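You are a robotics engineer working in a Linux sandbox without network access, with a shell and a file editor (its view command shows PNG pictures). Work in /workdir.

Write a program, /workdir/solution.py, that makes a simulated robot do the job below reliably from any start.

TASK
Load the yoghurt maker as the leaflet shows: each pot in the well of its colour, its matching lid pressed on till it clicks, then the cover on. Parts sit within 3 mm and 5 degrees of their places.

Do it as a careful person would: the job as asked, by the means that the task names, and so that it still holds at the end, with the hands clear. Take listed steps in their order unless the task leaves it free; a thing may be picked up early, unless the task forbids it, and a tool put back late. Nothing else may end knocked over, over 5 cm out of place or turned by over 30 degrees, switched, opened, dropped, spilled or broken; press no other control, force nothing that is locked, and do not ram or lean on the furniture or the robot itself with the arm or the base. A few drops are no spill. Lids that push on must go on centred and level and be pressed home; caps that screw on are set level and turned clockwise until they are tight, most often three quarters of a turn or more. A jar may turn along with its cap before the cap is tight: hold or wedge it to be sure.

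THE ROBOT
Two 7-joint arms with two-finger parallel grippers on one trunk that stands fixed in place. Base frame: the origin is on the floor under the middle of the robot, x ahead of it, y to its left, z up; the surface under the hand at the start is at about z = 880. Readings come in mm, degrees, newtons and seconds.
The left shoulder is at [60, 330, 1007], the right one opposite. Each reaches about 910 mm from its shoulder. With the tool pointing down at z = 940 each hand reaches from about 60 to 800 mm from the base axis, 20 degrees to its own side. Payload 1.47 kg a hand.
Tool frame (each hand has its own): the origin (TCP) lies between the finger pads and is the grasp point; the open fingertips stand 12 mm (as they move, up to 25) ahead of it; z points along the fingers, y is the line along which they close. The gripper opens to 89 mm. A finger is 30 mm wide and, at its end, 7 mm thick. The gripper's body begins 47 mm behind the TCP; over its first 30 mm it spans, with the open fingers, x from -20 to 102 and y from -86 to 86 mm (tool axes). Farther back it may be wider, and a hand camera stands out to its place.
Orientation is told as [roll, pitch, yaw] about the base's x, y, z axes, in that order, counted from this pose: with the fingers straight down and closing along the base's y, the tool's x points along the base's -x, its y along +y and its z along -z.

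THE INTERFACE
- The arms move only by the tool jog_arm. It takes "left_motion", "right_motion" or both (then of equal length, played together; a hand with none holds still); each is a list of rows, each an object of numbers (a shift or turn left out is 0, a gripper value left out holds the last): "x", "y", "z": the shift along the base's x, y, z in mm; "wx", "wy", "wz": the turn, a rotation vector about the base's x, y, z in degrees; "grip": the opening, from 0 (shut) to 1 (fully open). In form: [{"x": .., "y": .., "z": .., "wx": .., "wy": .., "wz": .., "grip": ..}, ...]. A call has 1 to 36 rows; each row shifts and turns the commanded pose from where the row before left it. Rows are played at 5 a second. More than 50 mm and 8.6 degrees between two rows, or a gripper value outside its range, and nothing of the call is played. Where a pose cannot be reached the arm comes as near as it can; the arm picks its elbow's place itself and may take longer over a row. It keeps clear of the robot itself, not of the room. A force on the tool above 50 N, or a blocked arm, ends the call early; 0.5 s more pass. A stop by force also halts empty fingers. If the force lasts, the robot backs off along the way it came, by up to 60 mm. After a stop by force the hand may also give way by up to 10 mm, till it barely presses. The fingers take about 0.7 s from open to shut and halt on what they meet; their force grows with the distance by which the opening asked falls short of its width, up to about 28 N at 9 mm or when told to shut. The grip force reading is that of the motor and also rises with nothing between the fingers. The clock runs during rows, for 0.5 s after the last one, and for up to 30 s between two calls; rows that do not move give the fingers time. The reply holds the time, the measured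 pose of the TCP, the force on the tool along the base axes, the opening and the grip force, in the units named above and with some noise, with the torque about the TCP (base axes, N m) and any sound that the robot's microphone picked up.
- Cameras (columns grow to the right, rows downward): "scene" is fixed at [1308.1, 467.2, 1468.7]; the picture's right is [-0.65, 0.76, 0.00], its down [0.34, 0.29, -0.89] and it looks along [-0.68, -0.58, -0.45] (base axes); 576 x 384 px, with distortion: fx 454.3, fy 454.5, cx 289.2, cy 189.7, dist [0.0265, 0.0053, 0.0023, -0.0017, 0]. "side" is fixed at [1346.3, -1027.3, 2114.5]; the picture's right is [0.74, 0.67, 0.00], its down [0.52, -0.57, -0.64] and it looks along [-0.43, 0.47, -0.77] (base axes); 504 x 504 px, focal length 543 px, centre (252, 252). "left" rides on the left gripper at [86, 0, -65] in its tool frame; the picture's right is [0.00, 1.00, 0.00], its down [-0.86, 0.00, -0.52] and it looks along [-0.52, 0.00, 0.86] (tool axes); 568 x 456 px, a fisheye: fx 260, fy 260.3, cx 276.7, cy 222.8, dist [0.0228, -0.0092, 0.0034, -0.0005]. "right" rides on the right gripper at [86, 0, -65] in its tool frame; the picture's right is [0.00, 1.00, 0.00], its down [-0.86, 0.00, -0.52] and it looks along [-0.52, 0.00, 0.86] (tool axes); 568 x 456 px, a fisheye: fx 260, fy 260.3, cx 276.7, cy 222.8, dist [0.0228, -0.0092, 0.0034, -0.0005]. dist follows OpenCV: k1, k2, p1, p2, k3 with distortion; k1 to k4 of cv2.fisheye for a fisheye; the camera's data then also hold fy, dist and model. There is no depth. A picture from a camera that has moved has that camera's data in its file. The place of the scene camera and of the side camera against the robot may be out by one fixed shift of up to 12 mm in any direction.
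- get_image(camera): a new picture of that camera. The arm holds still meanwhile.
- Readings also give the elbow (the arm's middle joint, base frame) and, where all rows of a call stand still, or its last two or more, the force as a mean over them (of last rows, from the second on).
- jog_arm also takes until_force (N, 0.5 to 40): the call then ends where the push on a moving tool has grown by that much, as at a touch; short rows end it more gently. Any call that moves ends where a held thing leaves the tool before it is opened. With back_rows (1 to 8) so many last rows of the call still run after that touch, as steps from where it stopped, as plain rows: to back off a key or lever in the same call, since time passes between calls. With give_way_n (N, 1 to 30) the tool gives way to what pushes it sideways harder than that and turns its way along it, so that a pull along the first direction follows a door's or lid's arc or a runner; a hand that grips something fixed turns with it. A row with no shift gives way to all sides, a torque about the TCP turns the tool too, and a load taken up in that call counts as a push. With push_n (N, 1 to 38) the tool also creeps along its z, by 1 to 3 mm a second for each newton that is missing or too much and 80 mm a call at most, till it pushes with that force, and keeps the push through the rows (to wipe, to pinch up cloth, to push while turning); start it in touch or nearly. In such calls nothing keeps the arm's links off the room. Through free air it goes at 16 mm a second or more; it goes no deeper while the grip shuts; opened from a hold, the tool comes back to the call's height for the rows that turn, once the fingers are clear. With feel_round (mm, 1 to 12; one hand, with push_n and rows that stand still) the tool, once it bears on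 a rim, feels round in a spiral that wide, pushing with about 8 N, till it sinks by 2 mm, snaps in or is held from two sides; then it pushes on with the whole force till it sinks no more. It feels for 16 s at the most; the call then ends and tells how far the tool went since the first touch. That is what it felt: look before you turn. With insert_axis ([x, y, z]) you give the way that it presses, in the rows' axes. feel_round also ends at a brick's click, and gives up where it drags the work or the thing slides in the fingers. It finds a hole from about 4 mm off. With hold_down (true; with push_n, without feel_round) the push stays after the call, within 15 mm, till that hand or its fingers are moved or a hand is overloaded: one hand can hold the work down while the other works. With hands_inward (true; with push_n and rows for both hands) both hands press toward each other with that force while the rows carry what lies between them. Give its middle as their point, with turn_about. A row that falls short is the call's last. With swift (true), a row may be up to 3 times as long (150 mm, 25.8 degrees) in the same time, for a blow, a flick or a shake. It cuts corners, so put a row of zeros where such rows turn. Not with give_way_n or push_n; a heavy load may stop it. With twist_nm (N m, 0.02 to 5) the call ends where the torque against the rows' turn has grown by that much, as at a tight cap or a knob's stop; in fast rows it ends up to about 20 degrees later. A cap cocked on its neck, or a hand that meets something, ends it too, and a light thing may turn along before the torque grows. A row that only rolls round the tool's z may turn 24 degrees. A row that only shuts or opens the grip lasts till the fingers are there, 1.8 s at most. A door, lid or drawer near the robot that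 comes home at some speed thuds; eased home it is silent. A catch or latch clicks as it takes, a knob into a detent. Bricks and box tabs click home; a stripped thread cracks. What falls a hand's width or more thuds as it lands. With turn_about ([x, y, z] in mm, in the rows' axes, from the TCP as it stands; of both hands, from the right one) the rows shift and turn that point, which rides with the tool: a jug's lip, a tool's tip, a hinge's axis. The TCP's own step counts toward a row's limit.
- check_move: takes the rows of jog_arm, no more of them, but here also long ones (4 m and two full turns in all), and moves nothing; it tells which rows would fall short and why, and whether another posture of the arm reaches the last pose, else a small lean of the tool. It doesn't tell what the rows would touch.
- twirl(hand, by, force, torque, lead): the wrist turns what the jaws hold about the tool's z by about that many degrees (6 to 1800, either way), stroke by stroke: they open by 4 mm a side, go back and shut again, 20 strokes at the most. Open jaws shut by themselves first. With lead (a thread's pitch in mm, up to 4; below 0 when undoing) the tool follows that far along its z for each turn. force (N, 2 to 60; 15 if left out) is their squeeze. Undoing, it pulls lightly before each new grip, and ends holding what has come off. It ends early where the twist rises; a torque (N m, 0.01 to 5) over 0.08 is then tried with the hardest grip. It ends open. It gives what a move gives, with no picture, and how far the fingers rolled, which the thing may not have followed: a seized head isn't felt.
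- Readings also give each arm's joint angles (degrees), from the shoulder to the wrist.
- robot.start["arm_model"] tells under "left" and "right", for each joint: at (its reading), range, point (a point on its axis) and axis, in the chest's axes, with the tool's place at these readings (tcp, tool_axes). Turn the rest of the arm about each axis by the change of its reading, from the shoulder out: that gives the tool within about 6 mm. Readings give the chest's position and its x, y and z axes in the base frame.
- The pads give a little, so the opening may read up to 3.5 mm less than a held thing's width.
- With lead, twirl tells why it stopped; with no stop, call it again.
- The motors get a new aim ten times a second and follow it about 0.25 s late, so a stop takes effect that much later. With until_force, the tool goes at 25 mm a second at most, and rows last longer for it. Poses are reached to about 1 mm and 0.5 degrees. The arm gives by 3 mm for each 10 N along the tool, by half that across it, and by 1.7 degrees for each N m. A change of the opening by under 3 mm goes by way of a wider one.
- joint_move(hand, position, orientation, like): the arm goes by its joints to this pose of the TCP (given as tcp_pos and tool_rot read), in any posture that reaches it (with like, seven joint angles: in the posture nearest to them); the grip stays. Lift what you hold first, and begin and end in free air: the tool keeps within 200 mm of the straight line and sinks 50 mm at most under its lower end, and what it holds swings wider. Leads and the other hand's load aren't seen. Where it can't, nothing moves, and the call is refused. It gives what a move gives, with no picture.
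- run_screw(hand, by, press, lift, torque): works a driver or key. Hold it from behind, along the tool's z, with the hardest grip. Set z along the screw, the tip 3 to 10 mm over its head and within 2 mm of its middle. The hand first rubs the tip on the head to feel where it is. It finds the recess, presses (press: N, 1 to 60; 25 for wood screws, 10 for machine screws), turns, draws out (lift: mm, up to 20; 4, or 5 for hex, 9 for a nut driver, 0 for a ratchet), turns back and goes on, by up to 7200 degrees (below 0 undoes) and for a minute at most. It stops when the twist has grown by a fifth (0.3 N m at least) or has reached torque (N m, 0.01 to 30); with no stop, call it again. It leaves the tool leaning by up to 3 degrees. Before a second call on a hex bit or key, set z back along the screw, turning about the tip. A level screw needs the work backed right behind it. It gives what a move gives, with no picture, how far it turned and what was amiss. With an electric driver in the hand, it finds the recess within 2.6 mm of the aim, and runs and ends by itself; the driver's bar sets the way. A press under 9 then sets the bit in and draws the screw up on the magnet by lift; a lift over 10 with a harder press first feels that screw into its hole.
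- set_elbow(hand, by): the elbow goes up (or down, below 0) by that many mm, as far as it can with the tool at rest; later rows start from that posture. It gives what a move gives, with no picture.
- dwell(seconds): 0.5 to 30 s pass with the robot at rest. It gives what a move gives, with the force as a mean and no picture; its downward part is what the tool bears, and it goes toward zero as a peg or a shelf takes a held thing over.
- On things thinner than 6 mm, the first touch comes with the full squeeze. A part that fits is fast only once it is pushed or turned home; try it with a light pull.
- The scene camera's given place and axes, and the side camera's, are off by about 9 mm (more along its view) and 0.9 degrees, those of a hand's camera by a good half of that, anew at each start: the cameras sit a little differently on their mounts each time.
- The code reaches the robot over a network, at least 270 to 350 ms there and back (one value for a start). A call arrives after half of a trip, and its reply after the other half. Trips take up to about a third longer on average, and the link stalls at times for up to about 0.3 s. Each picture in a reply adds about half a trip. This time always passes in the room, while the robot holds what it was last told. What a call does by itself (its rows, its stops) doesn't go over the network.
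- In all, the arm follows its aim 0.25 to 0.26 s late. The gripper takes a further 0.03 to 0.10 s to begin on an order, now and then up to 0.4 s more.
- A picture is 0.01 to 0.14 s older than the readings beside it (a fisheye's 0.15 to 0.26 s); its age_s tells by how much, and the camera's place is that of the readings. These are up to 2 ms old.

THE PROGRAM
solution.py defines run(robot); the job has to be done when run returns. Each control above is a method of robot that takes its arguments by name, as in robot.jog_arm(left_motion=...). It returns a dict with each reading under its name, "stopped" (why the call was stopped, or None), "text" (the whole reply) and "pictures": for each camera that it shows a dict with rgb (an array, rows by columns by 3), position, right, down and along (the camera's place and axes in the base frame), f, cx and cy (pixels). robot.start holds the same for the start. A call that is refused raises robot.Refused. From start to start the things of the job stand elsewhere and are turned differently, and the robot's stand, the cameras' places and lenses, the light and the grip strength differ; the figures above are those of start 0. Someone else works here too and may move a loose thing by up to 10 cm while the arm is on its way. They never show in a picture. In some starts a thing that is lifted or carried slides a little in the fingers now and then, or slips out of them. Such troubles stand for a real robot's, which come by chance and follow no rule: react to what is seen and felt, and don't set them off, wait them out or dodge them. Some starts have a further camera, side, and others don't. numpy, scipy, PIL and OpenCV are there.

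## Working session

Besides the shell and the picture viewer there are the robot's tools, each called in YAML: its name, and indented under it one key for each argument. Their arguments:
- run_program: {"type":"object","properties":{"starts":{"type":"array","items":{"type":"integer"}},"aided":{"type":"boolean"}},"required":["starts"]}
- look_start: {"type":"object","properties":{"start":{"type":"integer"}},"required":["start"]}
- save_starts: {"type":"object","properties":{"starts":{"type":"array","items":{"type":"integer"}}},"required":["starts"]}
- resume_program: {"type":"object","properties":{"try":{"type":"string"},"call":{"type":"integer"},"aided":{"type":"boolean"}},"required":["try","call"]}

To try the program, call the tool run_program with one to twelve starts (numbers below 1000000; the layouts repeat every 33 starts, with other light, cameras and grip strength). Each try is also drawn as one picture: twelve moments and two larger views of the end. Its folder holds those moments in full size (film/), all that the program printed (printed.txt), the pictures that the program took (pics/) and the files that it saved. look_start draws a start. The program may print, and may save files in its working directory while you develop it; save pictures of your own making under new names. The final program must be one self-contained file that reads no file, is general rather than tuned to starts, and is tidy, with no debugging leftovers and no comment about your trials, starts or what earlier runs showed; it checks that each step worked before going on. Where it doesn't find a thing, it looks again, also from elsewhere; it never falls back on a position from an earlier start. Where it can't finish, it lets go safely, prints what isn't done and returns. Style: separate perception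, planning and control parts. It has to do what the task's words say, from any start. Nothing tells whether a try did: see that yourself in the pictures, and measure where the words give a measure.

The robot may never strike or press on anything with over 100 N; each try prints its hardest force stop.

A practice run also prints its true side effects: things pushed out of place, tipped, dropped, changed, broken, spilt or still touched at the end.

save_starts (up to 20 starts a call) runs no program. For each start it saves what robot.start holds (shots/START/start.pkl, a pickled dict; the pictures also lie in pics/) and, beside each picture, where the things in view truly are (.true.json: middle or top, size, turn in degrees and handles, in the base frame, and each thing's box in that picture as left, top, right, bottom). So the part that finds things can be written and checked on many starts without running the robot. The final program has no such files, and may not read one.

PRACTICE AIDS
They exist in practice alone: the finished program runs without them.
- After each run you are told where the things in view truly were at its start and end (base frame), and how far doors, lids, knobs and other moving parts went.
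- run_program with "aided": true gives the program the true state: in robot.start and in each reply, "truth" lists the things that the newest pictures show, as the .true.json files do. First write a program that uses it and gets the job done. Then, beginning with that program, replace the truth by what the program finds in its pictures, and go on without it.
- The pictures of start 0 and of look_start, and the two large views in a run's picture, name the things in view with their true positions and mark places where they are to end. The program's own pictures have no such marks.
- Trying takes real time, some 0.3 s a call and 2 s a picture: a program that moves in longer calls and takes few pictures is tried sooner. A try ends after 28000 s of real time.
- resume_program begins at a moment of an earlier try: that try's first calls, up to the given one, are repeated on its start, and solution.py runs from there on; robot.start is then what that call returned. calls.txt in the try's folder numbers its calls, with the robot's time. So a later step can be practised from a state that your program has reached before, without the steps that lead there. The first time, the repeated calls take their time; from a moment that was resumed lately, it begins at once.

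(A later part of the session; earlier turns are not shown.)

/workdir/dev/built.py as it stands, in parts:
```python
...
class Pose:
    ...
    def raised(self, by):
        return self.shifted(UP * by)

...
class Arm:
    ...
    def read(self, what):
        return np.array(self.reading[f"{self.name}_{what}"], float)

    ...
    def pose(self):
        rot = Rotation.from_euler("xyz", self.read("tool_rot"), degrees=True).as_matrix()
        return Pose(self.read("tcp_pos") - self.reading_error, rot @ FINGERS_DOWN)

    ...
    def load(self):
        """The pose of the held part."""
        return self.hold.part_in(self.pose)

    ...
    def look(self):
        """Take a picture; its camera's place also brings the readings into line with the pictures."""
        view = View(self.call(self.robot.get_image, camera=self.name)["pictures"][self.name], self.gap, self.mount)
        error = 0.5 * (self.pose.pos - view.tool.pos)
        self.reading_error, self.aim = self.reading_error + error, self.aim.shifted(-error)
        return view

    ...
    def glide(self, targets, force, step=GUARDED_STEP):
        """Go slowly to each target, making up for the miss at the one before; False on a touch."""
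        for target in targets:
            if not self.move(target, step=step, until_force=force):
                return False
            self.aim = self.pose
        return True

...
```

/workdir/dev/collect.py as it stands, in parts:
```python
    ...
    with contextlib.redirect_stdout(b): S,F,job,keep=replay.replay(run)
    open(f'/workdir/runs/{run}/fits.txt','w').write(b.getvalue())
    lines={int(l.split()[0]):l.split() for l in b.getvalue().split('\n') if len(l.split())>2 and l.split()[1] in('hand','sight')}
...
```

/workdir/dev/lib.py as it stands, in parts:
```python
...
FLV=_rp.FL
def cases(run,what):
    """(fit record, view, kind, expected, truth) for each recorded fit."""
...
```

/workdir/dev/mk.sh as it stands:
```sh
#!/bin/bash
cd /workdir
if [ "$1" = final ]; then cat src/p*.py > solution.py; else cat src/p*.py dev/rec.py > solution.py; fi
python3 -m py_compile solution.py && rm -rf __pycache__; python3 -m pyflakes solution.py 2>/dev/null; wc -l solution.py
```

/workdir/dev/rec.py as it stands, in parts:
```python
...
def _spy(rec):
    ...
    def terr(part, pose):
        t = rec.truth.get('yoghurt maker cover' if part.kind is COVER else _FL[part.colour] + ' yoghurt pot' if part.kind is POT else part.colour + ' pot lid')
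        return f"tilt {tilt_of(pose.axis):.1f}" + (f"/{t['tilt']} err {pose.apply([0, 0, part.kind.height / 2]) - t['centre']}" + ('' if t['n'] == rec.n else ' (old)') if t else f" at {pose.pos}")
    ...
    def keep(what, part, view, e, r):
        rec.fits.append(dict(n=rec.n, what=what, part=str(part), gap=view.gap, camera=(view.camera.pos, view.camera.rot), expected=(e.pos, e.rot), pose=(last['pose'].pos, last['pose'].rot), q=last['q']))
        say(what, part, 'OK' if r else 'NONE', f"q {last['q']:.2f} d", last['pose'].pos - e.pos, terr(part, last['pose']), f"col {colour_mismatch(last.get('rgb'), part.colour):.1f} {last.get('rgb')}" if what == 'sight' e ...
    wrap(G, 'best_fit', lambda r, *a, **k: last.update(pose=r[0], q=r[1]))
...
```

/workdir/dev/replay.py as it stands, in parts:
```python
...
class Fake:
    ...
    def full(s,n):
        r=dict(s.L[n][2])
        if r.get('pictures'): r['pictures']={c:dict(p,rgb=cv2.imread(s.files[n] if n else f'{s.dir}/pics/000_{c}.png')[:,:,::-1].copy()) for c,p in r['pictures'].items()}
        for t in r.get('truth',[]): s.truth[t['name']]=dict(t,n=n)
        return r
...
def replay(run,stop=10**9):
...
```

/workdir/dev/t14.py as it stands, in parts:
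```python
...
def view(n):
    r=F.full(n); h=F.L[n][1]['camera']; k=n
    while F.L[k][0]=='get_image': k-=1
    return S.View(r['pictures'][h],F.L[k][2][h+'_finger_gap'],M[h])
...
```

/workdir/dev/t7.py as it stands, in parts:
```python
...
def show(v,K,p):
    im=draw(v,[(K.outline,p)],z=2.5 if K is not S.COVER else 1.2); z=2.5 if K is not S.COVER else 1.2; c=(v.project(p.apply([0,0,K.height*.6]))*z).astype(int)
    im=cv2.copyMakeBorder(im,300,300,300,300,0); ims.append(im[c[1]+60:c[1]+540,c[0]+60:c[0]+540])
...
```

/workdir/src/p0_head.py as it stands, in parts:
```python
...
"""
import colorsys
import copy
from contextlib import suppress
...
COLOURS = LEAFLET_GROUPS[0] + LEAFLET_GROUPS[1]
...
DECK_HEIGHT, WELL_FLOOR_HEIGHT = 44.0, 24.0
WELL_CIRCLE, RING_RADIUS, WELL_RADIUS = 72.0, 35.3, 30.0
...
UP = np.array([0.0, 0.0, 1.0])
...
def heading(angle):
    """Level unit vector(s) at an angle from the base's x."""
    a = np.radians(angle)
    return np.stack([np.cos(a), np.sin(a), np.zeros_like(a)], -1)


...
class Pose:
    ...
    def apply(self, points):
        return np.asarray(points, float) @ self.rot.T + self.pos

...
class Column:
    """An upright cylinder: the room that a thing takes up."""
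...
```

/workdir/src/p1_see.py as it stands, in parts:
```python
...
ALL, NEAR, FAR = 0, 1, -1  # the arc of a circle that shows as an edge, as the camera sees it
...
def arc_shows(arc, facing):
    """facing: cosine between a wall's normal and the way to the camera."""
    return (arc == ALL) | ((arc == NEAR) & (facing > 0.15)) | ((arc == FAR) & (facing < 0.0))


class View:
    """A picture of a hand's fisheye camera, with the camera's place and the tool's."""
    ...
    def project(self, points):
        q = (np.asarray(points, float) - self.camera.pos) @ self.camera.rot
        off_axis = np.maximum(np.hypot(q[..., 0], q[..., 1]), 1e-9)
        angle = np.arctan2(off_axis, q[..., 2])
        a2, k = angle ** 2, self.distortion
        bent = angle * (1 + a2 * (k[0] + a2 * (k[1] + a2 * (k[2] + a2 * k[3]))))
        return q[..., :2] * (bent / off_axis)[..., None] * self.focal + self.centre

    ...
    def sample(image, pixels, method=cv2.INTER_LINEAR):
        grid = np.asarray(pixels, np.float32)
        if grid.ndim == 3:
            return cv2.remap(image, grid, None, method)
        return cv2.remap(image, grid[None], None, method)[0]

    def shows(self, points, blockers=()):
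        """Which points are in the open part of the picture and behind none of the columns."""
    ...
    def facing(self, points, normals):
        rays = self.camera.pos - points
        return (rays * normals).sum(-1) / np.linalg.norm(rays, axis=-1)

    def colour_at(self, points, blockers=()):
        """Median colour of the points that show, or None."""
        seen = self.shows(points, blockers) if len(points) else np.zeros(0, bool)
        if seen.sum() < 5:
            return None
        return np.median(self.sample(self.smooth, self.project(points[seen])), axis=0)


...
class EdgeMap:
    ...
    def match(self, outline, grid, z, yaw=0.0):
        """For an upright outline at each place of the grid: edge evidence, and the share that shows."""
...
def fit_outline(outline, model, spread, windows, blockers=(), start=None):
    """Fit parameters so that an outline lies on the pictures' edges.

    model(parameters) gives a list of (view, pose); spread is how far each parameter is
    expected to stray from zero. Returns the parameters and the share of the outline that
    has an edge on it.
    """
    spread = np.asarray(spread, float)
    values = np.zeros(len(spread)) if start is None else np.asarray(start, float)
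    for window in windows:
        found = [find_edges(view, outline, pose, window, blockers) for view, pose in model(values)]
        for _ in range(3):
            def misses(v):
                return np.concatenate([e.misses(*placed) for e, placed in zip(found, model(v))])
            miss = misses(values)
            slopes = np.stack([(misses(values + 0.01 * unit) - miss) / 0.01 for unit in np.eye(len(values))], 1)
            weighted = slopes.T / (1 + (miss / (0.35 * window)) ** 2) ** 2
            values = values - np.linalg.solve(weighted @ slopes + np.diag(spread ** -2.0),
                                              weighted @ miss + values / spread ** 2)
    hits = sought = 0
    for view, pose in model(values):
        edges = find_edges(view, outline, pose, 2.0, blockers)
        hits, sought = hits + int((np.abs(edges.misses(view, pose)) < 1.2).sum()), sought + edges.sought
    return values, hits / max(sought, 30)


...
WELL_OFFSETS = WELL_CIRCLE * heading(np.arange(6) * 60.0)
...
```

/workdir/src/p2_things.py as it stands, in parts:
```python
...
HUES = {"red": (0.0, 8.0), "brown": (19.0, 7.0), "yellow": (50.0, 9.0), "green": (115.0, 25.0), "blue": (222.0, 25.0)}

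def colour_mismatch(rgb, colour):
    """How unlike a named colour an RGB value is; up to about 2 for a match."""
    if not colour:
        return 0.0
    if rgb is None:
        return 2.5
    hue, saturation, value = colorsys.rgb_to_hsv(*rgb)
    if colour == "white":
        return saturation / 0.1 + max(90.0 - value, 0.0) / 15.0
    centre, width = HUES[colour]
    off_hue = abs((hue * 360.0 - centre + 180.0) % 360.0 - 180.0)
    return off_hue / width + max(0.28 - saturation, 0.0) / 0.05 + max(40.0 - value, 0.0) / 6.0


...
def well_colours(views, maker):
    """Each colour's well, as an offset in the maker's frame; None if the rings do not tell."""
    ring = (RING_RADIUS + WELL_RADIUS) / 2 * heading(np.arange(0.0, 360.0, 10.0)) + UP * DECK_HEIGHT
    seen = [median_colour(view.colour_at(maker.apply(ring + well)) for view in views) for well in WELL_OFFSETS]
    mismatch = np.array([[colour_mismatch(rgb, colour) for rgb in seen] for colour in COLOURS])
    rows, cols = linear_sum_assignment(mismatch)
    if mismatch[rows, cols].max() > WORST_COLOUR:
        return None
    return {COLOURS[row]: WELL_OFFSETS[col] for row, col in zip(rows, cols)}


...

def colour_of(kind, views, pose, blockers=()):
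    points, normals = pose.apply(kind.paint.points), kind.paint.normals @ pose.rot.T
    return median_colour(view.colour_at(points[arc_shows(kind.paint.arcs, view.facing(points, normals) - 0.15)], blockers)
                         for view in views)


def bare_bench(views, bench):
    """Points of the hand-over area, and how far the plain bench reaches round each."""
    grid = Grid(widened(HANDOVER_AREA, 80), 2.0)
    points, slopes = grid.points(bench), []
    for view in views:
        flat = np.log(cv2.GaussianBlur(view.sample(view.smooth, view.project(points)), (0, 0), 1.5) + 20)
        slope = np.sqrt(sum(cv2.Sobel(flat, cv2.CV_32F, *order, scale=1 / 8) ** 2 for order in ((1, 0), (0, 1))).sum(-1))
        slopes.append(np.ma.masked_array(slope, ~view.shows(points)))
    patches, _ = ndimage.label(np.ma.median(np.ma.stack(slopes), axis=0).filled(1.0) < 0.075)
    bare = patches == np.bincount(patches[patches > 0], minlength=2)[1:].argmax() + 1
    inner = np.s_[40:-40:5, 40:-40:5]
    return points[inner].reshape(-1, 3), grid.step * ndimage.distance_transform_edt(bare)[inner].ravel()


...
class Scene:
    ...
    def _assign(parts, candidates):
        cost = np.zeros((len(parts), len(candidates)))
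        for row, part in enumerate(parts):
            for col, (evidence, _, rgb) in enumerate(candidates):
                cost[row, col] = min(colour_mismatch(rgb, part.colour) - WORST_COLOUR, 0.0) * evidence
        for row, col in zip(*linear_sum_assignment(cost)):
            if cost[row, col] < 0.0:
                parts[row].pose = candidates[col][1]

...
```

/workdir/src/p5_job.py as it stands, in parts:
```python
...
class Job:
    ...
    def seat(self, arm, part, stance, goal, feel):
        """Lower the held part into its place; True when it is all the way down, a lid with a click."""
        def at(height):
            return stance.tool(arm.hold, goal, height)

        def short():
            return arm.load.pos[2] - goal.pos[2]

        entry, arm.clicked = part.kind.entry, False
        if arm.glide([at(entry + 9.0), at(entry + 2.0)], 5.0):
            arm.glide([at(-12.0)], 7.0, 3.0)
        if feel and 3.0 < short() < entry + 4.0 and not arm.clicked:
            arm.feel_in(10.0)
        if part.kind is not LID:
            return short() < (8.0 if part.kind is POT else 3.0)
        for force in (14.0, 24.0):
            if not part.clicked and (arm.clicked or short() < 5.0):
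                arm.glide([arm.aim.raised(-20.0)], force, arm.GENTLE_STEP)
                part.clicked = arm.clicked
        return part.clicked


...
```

View /workdir/v/a.png

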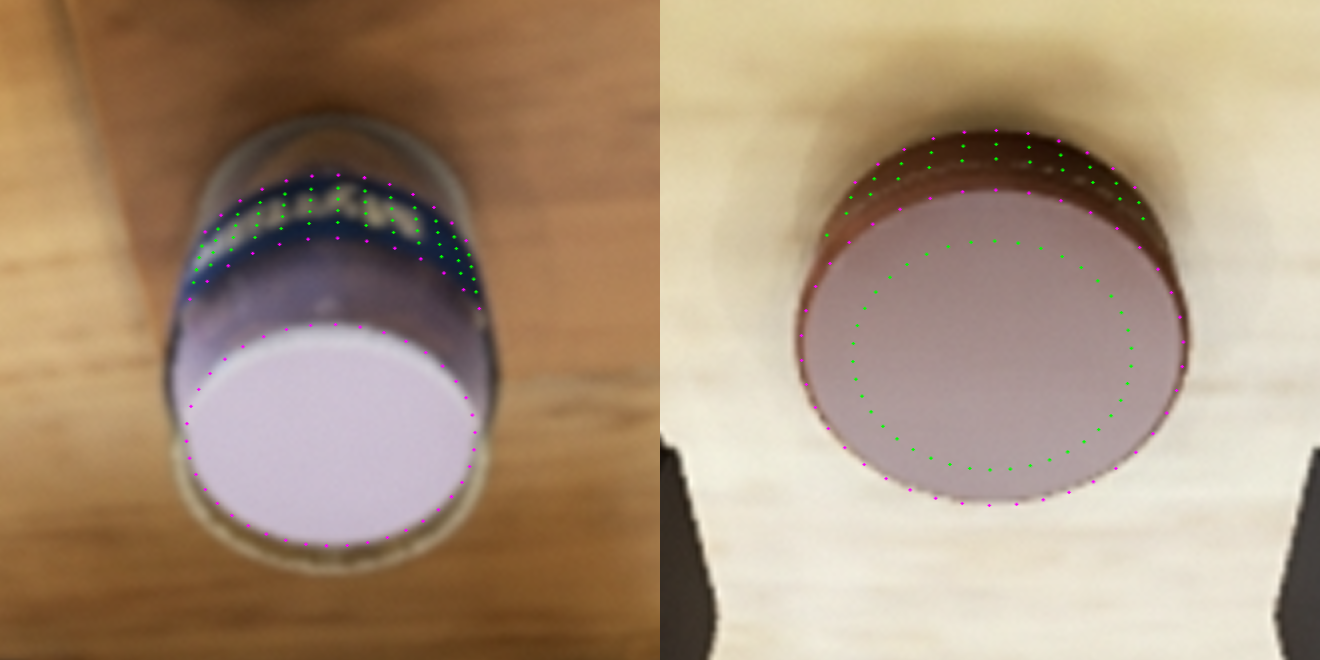

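```bash
cd /workdir; cp -r src /tmp/src_012; python3 - <<'E'
import re
def sub(f,a,b,n=1):
    s=open(f).read(); assert s.count(a)>=1,(f,a); open(f,'w').write(s.replace(a,b))
sub('src/p0_head.py','import colorsys\n','')
sub('src/p1_see.py','''    def colour_at(self, points, blockers=()):
        """Median colour of the points that show, or None."""
        seen = self.shows(points, blockers) if len(points) else np.zeros(0, bool)
        if seen.sum() < 5:
            return None
        return np.median(self.sample(self.smooth, self.project(points[seen])), axis=0)
''','''    def colours_at(self, points, normals, blockers=(), arcs=ALL):
        """The colours of those points that show."""
        seen = self.shows(points, blockers) & arc_shows(arcs, self.facing(points, normals) - 0.15)
        return self.sample(self.smooth, self.project(points))[seen]
''')
s=open('src/p2_things.py').read()
a=s.index('def colour_mismatch'); b=s.index('    rows, cols = linear_sum_assignment(mismatch)')
s=s[:a]+'''def colour_mismatch(samples, colour):
    """How unlike a named colour RGB samples are; up to about 2 for a match. Print or glare may cover many."""
    if not colour:
        return 0.0
    if len(samples) < 10:
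        return 2.5
    hue, saturation, value = cv2.cvtColor(samples[None], cv2.COLOR_RGB2HSV)[0].T
    if colour == "white":
        return float(np.median(saturation / 0.1 + np.maximum(90.0 - value, 0.0) / 15.0))
    centre, width = HUES[colour]
    off_hue = np.abs((hue - centre + 180.0) % 360.0 - 180.0) / width
    dullness = np.maximum(0.28 - saturation, 0.0) / 0.05 + np.maximum(40.0 - value, 0.0) / 6.0
    return float(np.quantile(off_hue + dullness, 0.3))


def well_colours(views, maker):
    """Each colour's well, as an offset in the maker's frame; None if the rings do not tell."""
    ring = (RING_RADIUS + WELL_RADIUS) / 2 * heading(np.arange(0.0, 360.0, 10.0)) + UP * DECK_HEIGHT
    seen = [np.concatenate([view.colours_at(maker.apply(ring + well), UP) for view in views]) for well in WELL_OFFSETS]
    mismatch = np.array([[colour_mismatch(samples, colour) for samples in seen] for colour in COLOURS])
'''+s[b:]
a=s.index('def colour_of'); b=s.index('def bare_bench')
s=s[:a]+'''def colour_of(kind, views, pose, blockers=()):
    points, normals = pose.apply(kind.paint.points), kind.paint.normals @ pose.rot.T
    return np.concatenate([view.colours_at(points, normals, blockers, kind.paint.arcs) for view in views])


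'''+s[b:]
s=s.replace('for col, (evidence, _, rgb) in enumerate(candidates)','for col, (evidence, _, samples) in enumerate(candidates)').replace('min(colour_mismatch(rgb, part.colour)','min(colour_mismatch(samples, part.colour)')
open('src/p2_things.py','w').write(s)
sub('dev/rec.py',"""f"col {colour_mismatch(last.get('rgb'), part.colour):.1f} {last.get('rgb')}" if""","""f"col {colour_mismatch(last['rgb'], part.colour):.1f}" if""")
E
cd dev; cat > t18.py <<'E'
from lib import *
import collections,re,replay
D=collections.defaultdict(list); M=collections.defaultdict(list); W=collections.defaultdict(list)
for run in sorted(glob.glob('/workdir/runs/01[2-9]_*/fits.pkl')):
    run=run.split('/')[-2]
    for f,v,kind,e,t in cases(run,'sight'):
        if kind is S.COVER or f['q']<0.5: continue
        p=S.Pose(*f['pose'])
        if kind is S.POT and p.pos[2]>898: continue
        s=S.colour_of(kind,[v],p); D[f['part']].append([S.colour_mismatch(s,c) for c in S.COLOURS])
    F=replay.Fake(run); cal=[l for l in open(F.dir+'/fits.txt') if 'calib' in l][:2]
    mounts=dict(zip(('right','left'),[json.loads(re.search(r'\[.*?\]',l)[0]) for l in cal])); last=int(cal[1].split()[0])
    V=[]
    for n in range(1,last+1):
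        r=F.full(n)
        if F.L[n][0]=='get_image': h=F.L[n][1]['camera']; V.append(S.View(r['pictures'][h],88.7,np.array(mounts[h])))
    if not F.truth: continue
    for kind in (S.POT,S.LID):
        for c in S.COLOURS:
            t=F.truth[FLV[c]+' yoghurt pot' if kind is S.POT else c+' pot lid']; p=S.Pose(np.array(t['centre'],float)-[0,0,kind.height/2-1])
            cols=[S.Column(*u['centre'][:2],28,880,961) for u in F.truth.values() if u['name'].endswith('yoghurt pot') and u is not t]
            s=S.colour_of(kind,V,p,cols); M[c+' '+kind.name].append([S.colour_mismatch(s,c) for c in S.COLOURS])
for T in (D,M):
    print(S.COLOURS)
    for k,v in sorted(T.items(),key=lambda x:x[0][::-1]):
        v=np.array(v); i=S.COLOURS.index(k.split()[0]); o=v.min(0); o[i]=np.nan
        print(f'{k:11}',len(v),'own worst',np.sort(v[:,i])[-3:].round(1),'others best',o.round(1),'margin',(np.delete(v,i,1).min(1)-v[:,i]).min().round(1))
E
OMP_NUM_THREADS=1 timeout 550 python3 t18.py
```

```text
('yellow', 'red', 'white', 'brown', 'blue', 'green')
red lid     16 own worst [0.3 0.6 0.6] others best [4.8 nan 3.9 1.8 5.3 4.3] margin 1.2
white lid   16 own worst [0.5 0.6 0.8] others best [4.9 8.4 nan 6.7 4.5 5.8] margin 3.7
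blue lid    16 own worst [0.1 0.1 0.2] others best [18.6 17.1  4.1 22.3  nan  4.1] margin 4.0
green lid   16 own worst [0.6 0.9 0.9] others best [ 6.1 13.2  2.4 12.3  3.3  nan] margin 1.8
brown lid   17 own worst [1.3 2.3 2.9] others best [3.  1.9 1.8 nan 6.1 3.7] margin -1.2
yellow lid  16 own worst [0.7 0.7 1.1] others best [nan 5.5 4.  3.5 6.5 2.2] margin 1.1
red pot     19 own worst [2.5 2.5 2.5] others best [2.5 nan 2.5 1.2 2.5 2.5] margin 0.0
white pot   20 own worst [2.5 2.5 2.5] others best [2.5 2.5 nan 2.5 2.5 2.5] margin 0.0
blue pot    13 own worst [0.2 0.4 0.9] others best [6.8 6.9 2.5 4.9 nan 4.2] margin 1.7
green pot   18 own worst [2.5 2.5 2.5] others best [2.5 2.5 2.5 2.5 2.5 nan] margin 0.0
brown pot   25 own worst [0.3 0.4 0.5] others best [2.7 2.2 3.8 nan 6.2 3.6] margin 2.0
yellow pot  23 own worst [0.3 0.6 2.5] others best [nan 2.5 2.5 2.5 2.5 2.5] margin 0.0
('yellow', 'red', 'white', 'brown', 'blue', 'green')
red lid     8 own worst [0.4 0.4 0.5] others best [5.  nan 6.3 2.  5.3 4.4] margin 1.5
white lid   8 own worst [0.4 0.4 0.4] others best [4.9 8.4 nan 6.3 5.6 6.1] margin 4.5
blue lid    8 own worst [0.1 0.1 0.2] others best [18.5 16.8  4.9 21.9  nan  4.1] margin 3.9
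green lid   8 own worst [0.1 0.2 0.2] others best [ 6.1 13.2  4.5 12.3  3.9  nan] margin 3.7
brown lid   8 own worst [0.1 0.1 0.2] others best [3.1 2.2 4.7 nan 6.2 3.7] margin 2.1
yellow lid  8 own worst [0.5 0.5 0.6] others best [nan 5.3 5.7 3.3 6.5 2.2] margin 1.6
red pot     8 own worst [0.3 0.4 0.6] others best [4.6 nan 5.7 1.5 5.5 4.3] margin 0.9
white pot   8 own worst [0.7 0.8 0.9] others best [3.9 4.9 nan 4.8 4.2 5.9] margin 3.3
blue pot    8 own worst [0.1 0.1 0.2] others best [18.7 16.6  3.9 21.7  nan  4.2] margin 3.9
green pot   8 own worst [0.3 0.3 0.4] others best [ 5.5 12.5  4.1 11.5  4.   nan] margin 3.7
brown pot   8 own worst [0.2 0.3 0.5] others best [2.8 2.2 5.9 nan 6.2 3.6] margin 2.1
yellow pot  8 own worst [0.2 0.2 0.5] others best [nan 5.5 7.5 3.6 6.8 2.5] margin 2.3
```

```bash
cd /workdir; python3 - <<'E'
import pickle,glob,numpy as np,subprocess
for f in sorted(glob.glob('runs/01*/log.pkl')):
    L=pickle.load(open(f,'rb'))
    for n,(nm,k,r) in enumerate(L):
        t=r.get('text','')
        if nm!='get_image' and r.get('stopped') and 'changed by as much' not in t:
            print('##',f.split('/')[1],n,r['stopped'][:100])
            if 'start37' in f or 'start41' in f or 'start43' in f: print(subprocess.run(['python3','dev/show.py',f.split('/')[1],str(n-2),str(n)],capture_output=True,text=True).stdout[:1200])
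E
```

```text
## 010_start3 181 stopped in row 8 (right hand): the held thing left the tool; the commanded pose is now the measured 
## 011_start47 138 stopped in row 8 (right hand): the held thing left the tool; the commanded pose is now the measured 
## 012_start37 44 stopped in row 7 (left hand): the held thing left the tool; the commanded pose is now the measured o
42 120 l 10 d [  0.8   0.1 -41. ] p [695.6 259.1 947.4] e [-1.  -1.1 -0.4] [-0.1, -3.8, 42.6] F [0.3, -0.2, 0.5] g 66.9 5.0
43 122 l 1 d [0 0 0] p [695.5 259.5 947.7] e [-0.1  0.4  0.3] [-0.1, -3.9, 42.7] F [-1.1, -0.9, 0.6] g 55.8
44 124 l 7 d [ 1.   1.1 82.4] p [ 698.   260.9 1029.2] e [ 1.5  0.3 -0.9] [0.3, -4.1, 42.6] F [0.9, -0.5, 0.2] g 0.0 stopped in row 7 (left hand): the held thing left the tool; the commanded pose is now the measured one

## 012_start37 139 stopped in row 7 (left hand): the held thing left the tool; the commanded pose is now the measured o
137 342 l 10 d [ -2.6  -3.7 -40.8] p [690.1  17.3 951.6] e [0.4 0.6 1.3] [0.3, -16.0, 11.0] F [-0.7, 0.4, 0.0] g 67.6 5.0
138 344 l 1 d [0 0 0] p [690.   17.3 951.8] e [-0.1  0.   0.2] [0.3, -16.1, 11.0] F [-0.3, -0.1, 0.1] g 55.8
139 347 l 7 d [-0.4 -0.6 80.7] p [ 689.9   15.8 1031.4] e [ 0.3 -0.9 -1.1] [-0.2, -16.1, 10.6] F [0.0, -0.3, -0.5] g 0.1 stopped in row 7 (left hand): the held thing left the tool; the commanded pose is now the measured one

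## 012_start37 232 stopped in row 5 (left hand): the held thing left the tool; the commanded pose is now the measured o
230 562 l 10 d [ -0.6   1.9 -40.5] p [698.  173.7 946.6] e [ 1.3 -0.6 -1.4] [0.1, -3.8, 26.0] F [0.7, -0.1, 0.2] g 66.4 5.0
231 564 l 1 d [0 0 0] p [697.8 173.7 946.7] e [-0.2  0.   0.1] [0.1, -4.3, 26.0] F [-0.6, 0.6, 0.0] g 55.4
232 566 l 5 d [-1.3  0.6 51.4] p [697.1 175.3 999.8] e [0.6 1.  1.7] [0.0, -4.4, 26.5] F [-0.4, 0.0, -0.1] g 0.0 stopped in row 5 (left hand): the held thing left the tool; the commanded pose is now the measured one

## 012_start41 107 stopped in row 8 (right hand): the held thing left the tool; the commanded pose is now the measured 
105 264 r 9 d [  0.4  -0.3 -38.2] p [ 298.4 -170.6  937.1] e [ 0.1 -0.6  0.2] [0.2, 0.1, -6.1] F [0.9, -0.1, 1.3] g 66.9 5.0
106 266 r 1 d [0 0 0] p [ 298.8 -170.4  937.6] e [0.4 0.2 0.5] [-0.1, 0.2, -6.1] F [-0.6, 0.3, -0.6] g 54.4
107 268 r 8 d [-0.   0.6 90.8] p [ 298.5 -169.5 1027. ] e [-0.3  0.3 -1.4] [-0.3, 0.3, -6.6] F [-0.1, -0.5, 0.2] g 0.0 stopped in row 8 (right hand): the held thing left the tool; the commanded pose is now the measured one
```

```bash
cd /workdir; grep -h " hand" runs/01[12]*/fits.txt | python3 -c "
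import sys,re,numpy as np
for l in sys.stdin:
    m=re.search(r' d \[(.*?)\]',l); d=np.array([float(x) for x in m[1].split()])
    if np.linalg.norm(d)>4: print(l.rstrip()[:140])
" | head -70; grep -A4 "seat.*False off" runs/012*/fits.txt | cut -c1-170
```

```text
156  hand brown pot OK q 0.97 d [ 0.   0.  -6.4] err [-1.1 -1.   1.9] tilt 0.3/1
177  hand green pot OK q 0.93 d [ 1.9 -1.2 -5.8] err [ 0.5 -0.7  1.8] tilt 0.4/0
130  hand white pot OK q 0.88 d [ 0.1  0.  -5.7] err [0.1 0.7 1.7] tilt 0.3/0
264  hand brown pot OK q 0.95 d [-0.2 -0.1 -5.6] tilt 0.4/0 err [-0.7 -0.2  2.4]
325  hand white lid OK q 0.80 d [ 4.1 -1.9  0.3] tilt 1.1/0 err [ 0.5 -0.4  0.6]
188  hand blue pot OK q 0.94 d [-1.3 -0.7  4.3] tilt 0.3/0 err [-1.1 -1.   3. ]
203  hand blue pot OK q 1.00 d [ 1.   0.6 -5.3] tilt 0.1/0 err [-0.   0.5  1.2]
runs/012_start43/fits.txt:107   seat red pot False off [ 1.   0.2 15.2] False
runs/012_start43/fits.txt-110  hand red pot OK q 0.96 d [-0.  -0.1 -0. ] tilt 0.2/0 err [ 0.5 -0.8  1.5] 
runs/012_start43/fits.txt-110   maker True q 0.93 [ 663.1 -174.8  881.5] 31.5
runs/012_start43/fits.txt-113   seat red pot True off [ 0.8 -0.2 -0.1] False
runs/012_start43/fits.txt-116 sight red pot OK q 0.85 d [ 1.2  0.1 -0. ] tilt 0.0/0 err [ 0.5 -1.1  1.4] col 2.5 None
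```

```bash
cd /workdir; python3 - <<'E'
import pickle,glob,numpy as np
# depth and force at each stage of seating lids
import collections
st=collections.Counter()
for f in sorted(glob.glob('runs/012*/log.pkl')):
    L=pickle.load(open(f,'rb')); out=[]
    for n,(nm,k,r) in enumerate(L):
        if k.get('until_force')==14.0:
            h='left' if 'left_motion' in k else 'right'; p=L[n-1][2]
            out.append(f"{'S' if 'snap' in str(p.get('heard')) else '-'}{'S' if 'snap' in str(r.get('heard')) else '-'} {r[h+'_tcp_pos'][2]-p[h+'_tcp_pos'][2]:.1f} F{p[h+'_wrist_force'][2]:.0f}>{r[h+'_wrist_force'][2]:.0f}")
        if k.get('until_force')==24.0: out.append('24!')
    print(f.split('/')[1],' | '.join(out))
E
python3 dev/show.py 011_start47 135 138 | cut -c1-220
```

```text
012_start34 S- -0.4 F-0>-0 | S- -0.1 F1>-0 | S- -5.7 F-0>0 | S- -0.1 F0>0 | S- -3.6 F0>0 | S- -0.2 F-1>1
012_start37 S- 0.0 F0>1 | S- -1.2 F0>-1 | S- -0.1 F2>1 | S- -2.2 F1>1 | S- -1.6 F-0>-1 | S- -1.5 F1>-2
012_start38 S- -0.5 F0>1 | S- -1.2 F1>1 | S- 0.0 F-0>0 | S- -0.5 F-1>-1 | S- -0.4 F0>0 | S- -1.0 F-0>-1
012_start40 S- -0.1 F1>1 | S- 0.0 F0>1 | S- 0.0 F-1>-0 | S- -0.1 F1>1 | S- 0.0 F-0>0 | S- -0.1 F1>0
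012_start41 S- 0.0 F0>1 | S- 0.1 F1>1 | S- 0.0 F0>0 | S- 0.0 F-0>-0 | S- -0.2 F1>0 | S- -0.1 F0>0
012_start42 S- -0.1 F0>2 | S- 0.1 F1>1 | S- -0.4 F1>1 | S- 0.0 F0>2 | S- -0.4 F0>0 | S- 0.0 F1>0
012_start43 S- -0.2 F-0>0 | S- -2.2 F0>0 | S- -0.3 F0>1 | S- -0.4 F0>1 | S- -0.7 F-0>1 | S- -0.5 F0>0
012_start44 S- 0.0 F-1>0 | S- 0.0 F1>1 | S- 0.1 F0>0 | S- -0.5 F1>0 | S- 0.0 F1>-0 | S- 0.0 F-1>-0
135 436 r 12 d [  0.6   0.2 -50.3] p [344.7 169.9 979.6] e [-1.   2.   1.1] [0.3, 0.0, 20.4] F [0.5, -1.0, 0.2] g 67.3 5.0
136 439 r 10 d [ -1.9   0.1 -42.8] p [344.  169.5 934.6] e [ 1.2 -0.5 -2.2] [-0.1, -0.1, 20.7] F [0.1, 0.7, 0.4] g 67.3 5.0
137 442 r 1 d [0 0 0] p [344.  169.6 935.1] e [0.  0.1 0.5] [0.0, -0.1, 20.7] F [-0.4, 0.1, 0.3] g 55.7
138 446 r 8 d [-1.2  0.5 93.2] p [ 341.3  169.8 1027.3] e [-1.5 -0.3 -1. ] [0.0, 0.3, 20.6] F [0.7, 0.4, 0.0] g 0.0 stopped in row 8 (right hand): the held thing left the tool; the commanded pose is now the measured one
```

```bash
cd /workdir; python3 - <<'E'
def sub(f,a,b,n=1):
    s=open(f).read(); assert s.count(a)>=1,(f,a); open(f,'w').write(s.replace(a,b))
sub('src/p5_job.py','''        for force in (14.0, 24.0):
            if not part.clicked and (arm.clicked or short() < 5.0):
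                arm.glide([arm.aim.raised(-20.0)], force, arm.GENTLE_STEP)
                part.clicked = arm.clicked
        return part.clicked
''','''        if arm.clicked or short() < 5.0:
            for force in (14.0, 24.0):
                arm.glide([arm.aim.raised(-20.0)], force, arm.GENTLE_STEP)
                if arm.clicked:
                    break
            part.clicked = arm.clicked or short() < 1.5
        return part.clicked
''')
sub('src/p5_job.py','"""Lower the held part into its place; True when it is all the way down, a lid with a click."""','"""Lower the held part into its place; True when it is all the way down. A lid is pressed till it clicks."""')
E
dev/mk.sh; OMP_NUM_THREADS=1 timeout 200 python3 dev/mock.py 5 | tail -3
```

```text
1491 solution.py
5 done 224 calls 21 elbow 1430 rows joint=23/rJ7@11 miss=0@224 elbow z=1162@192 travel=10/cover@219
```

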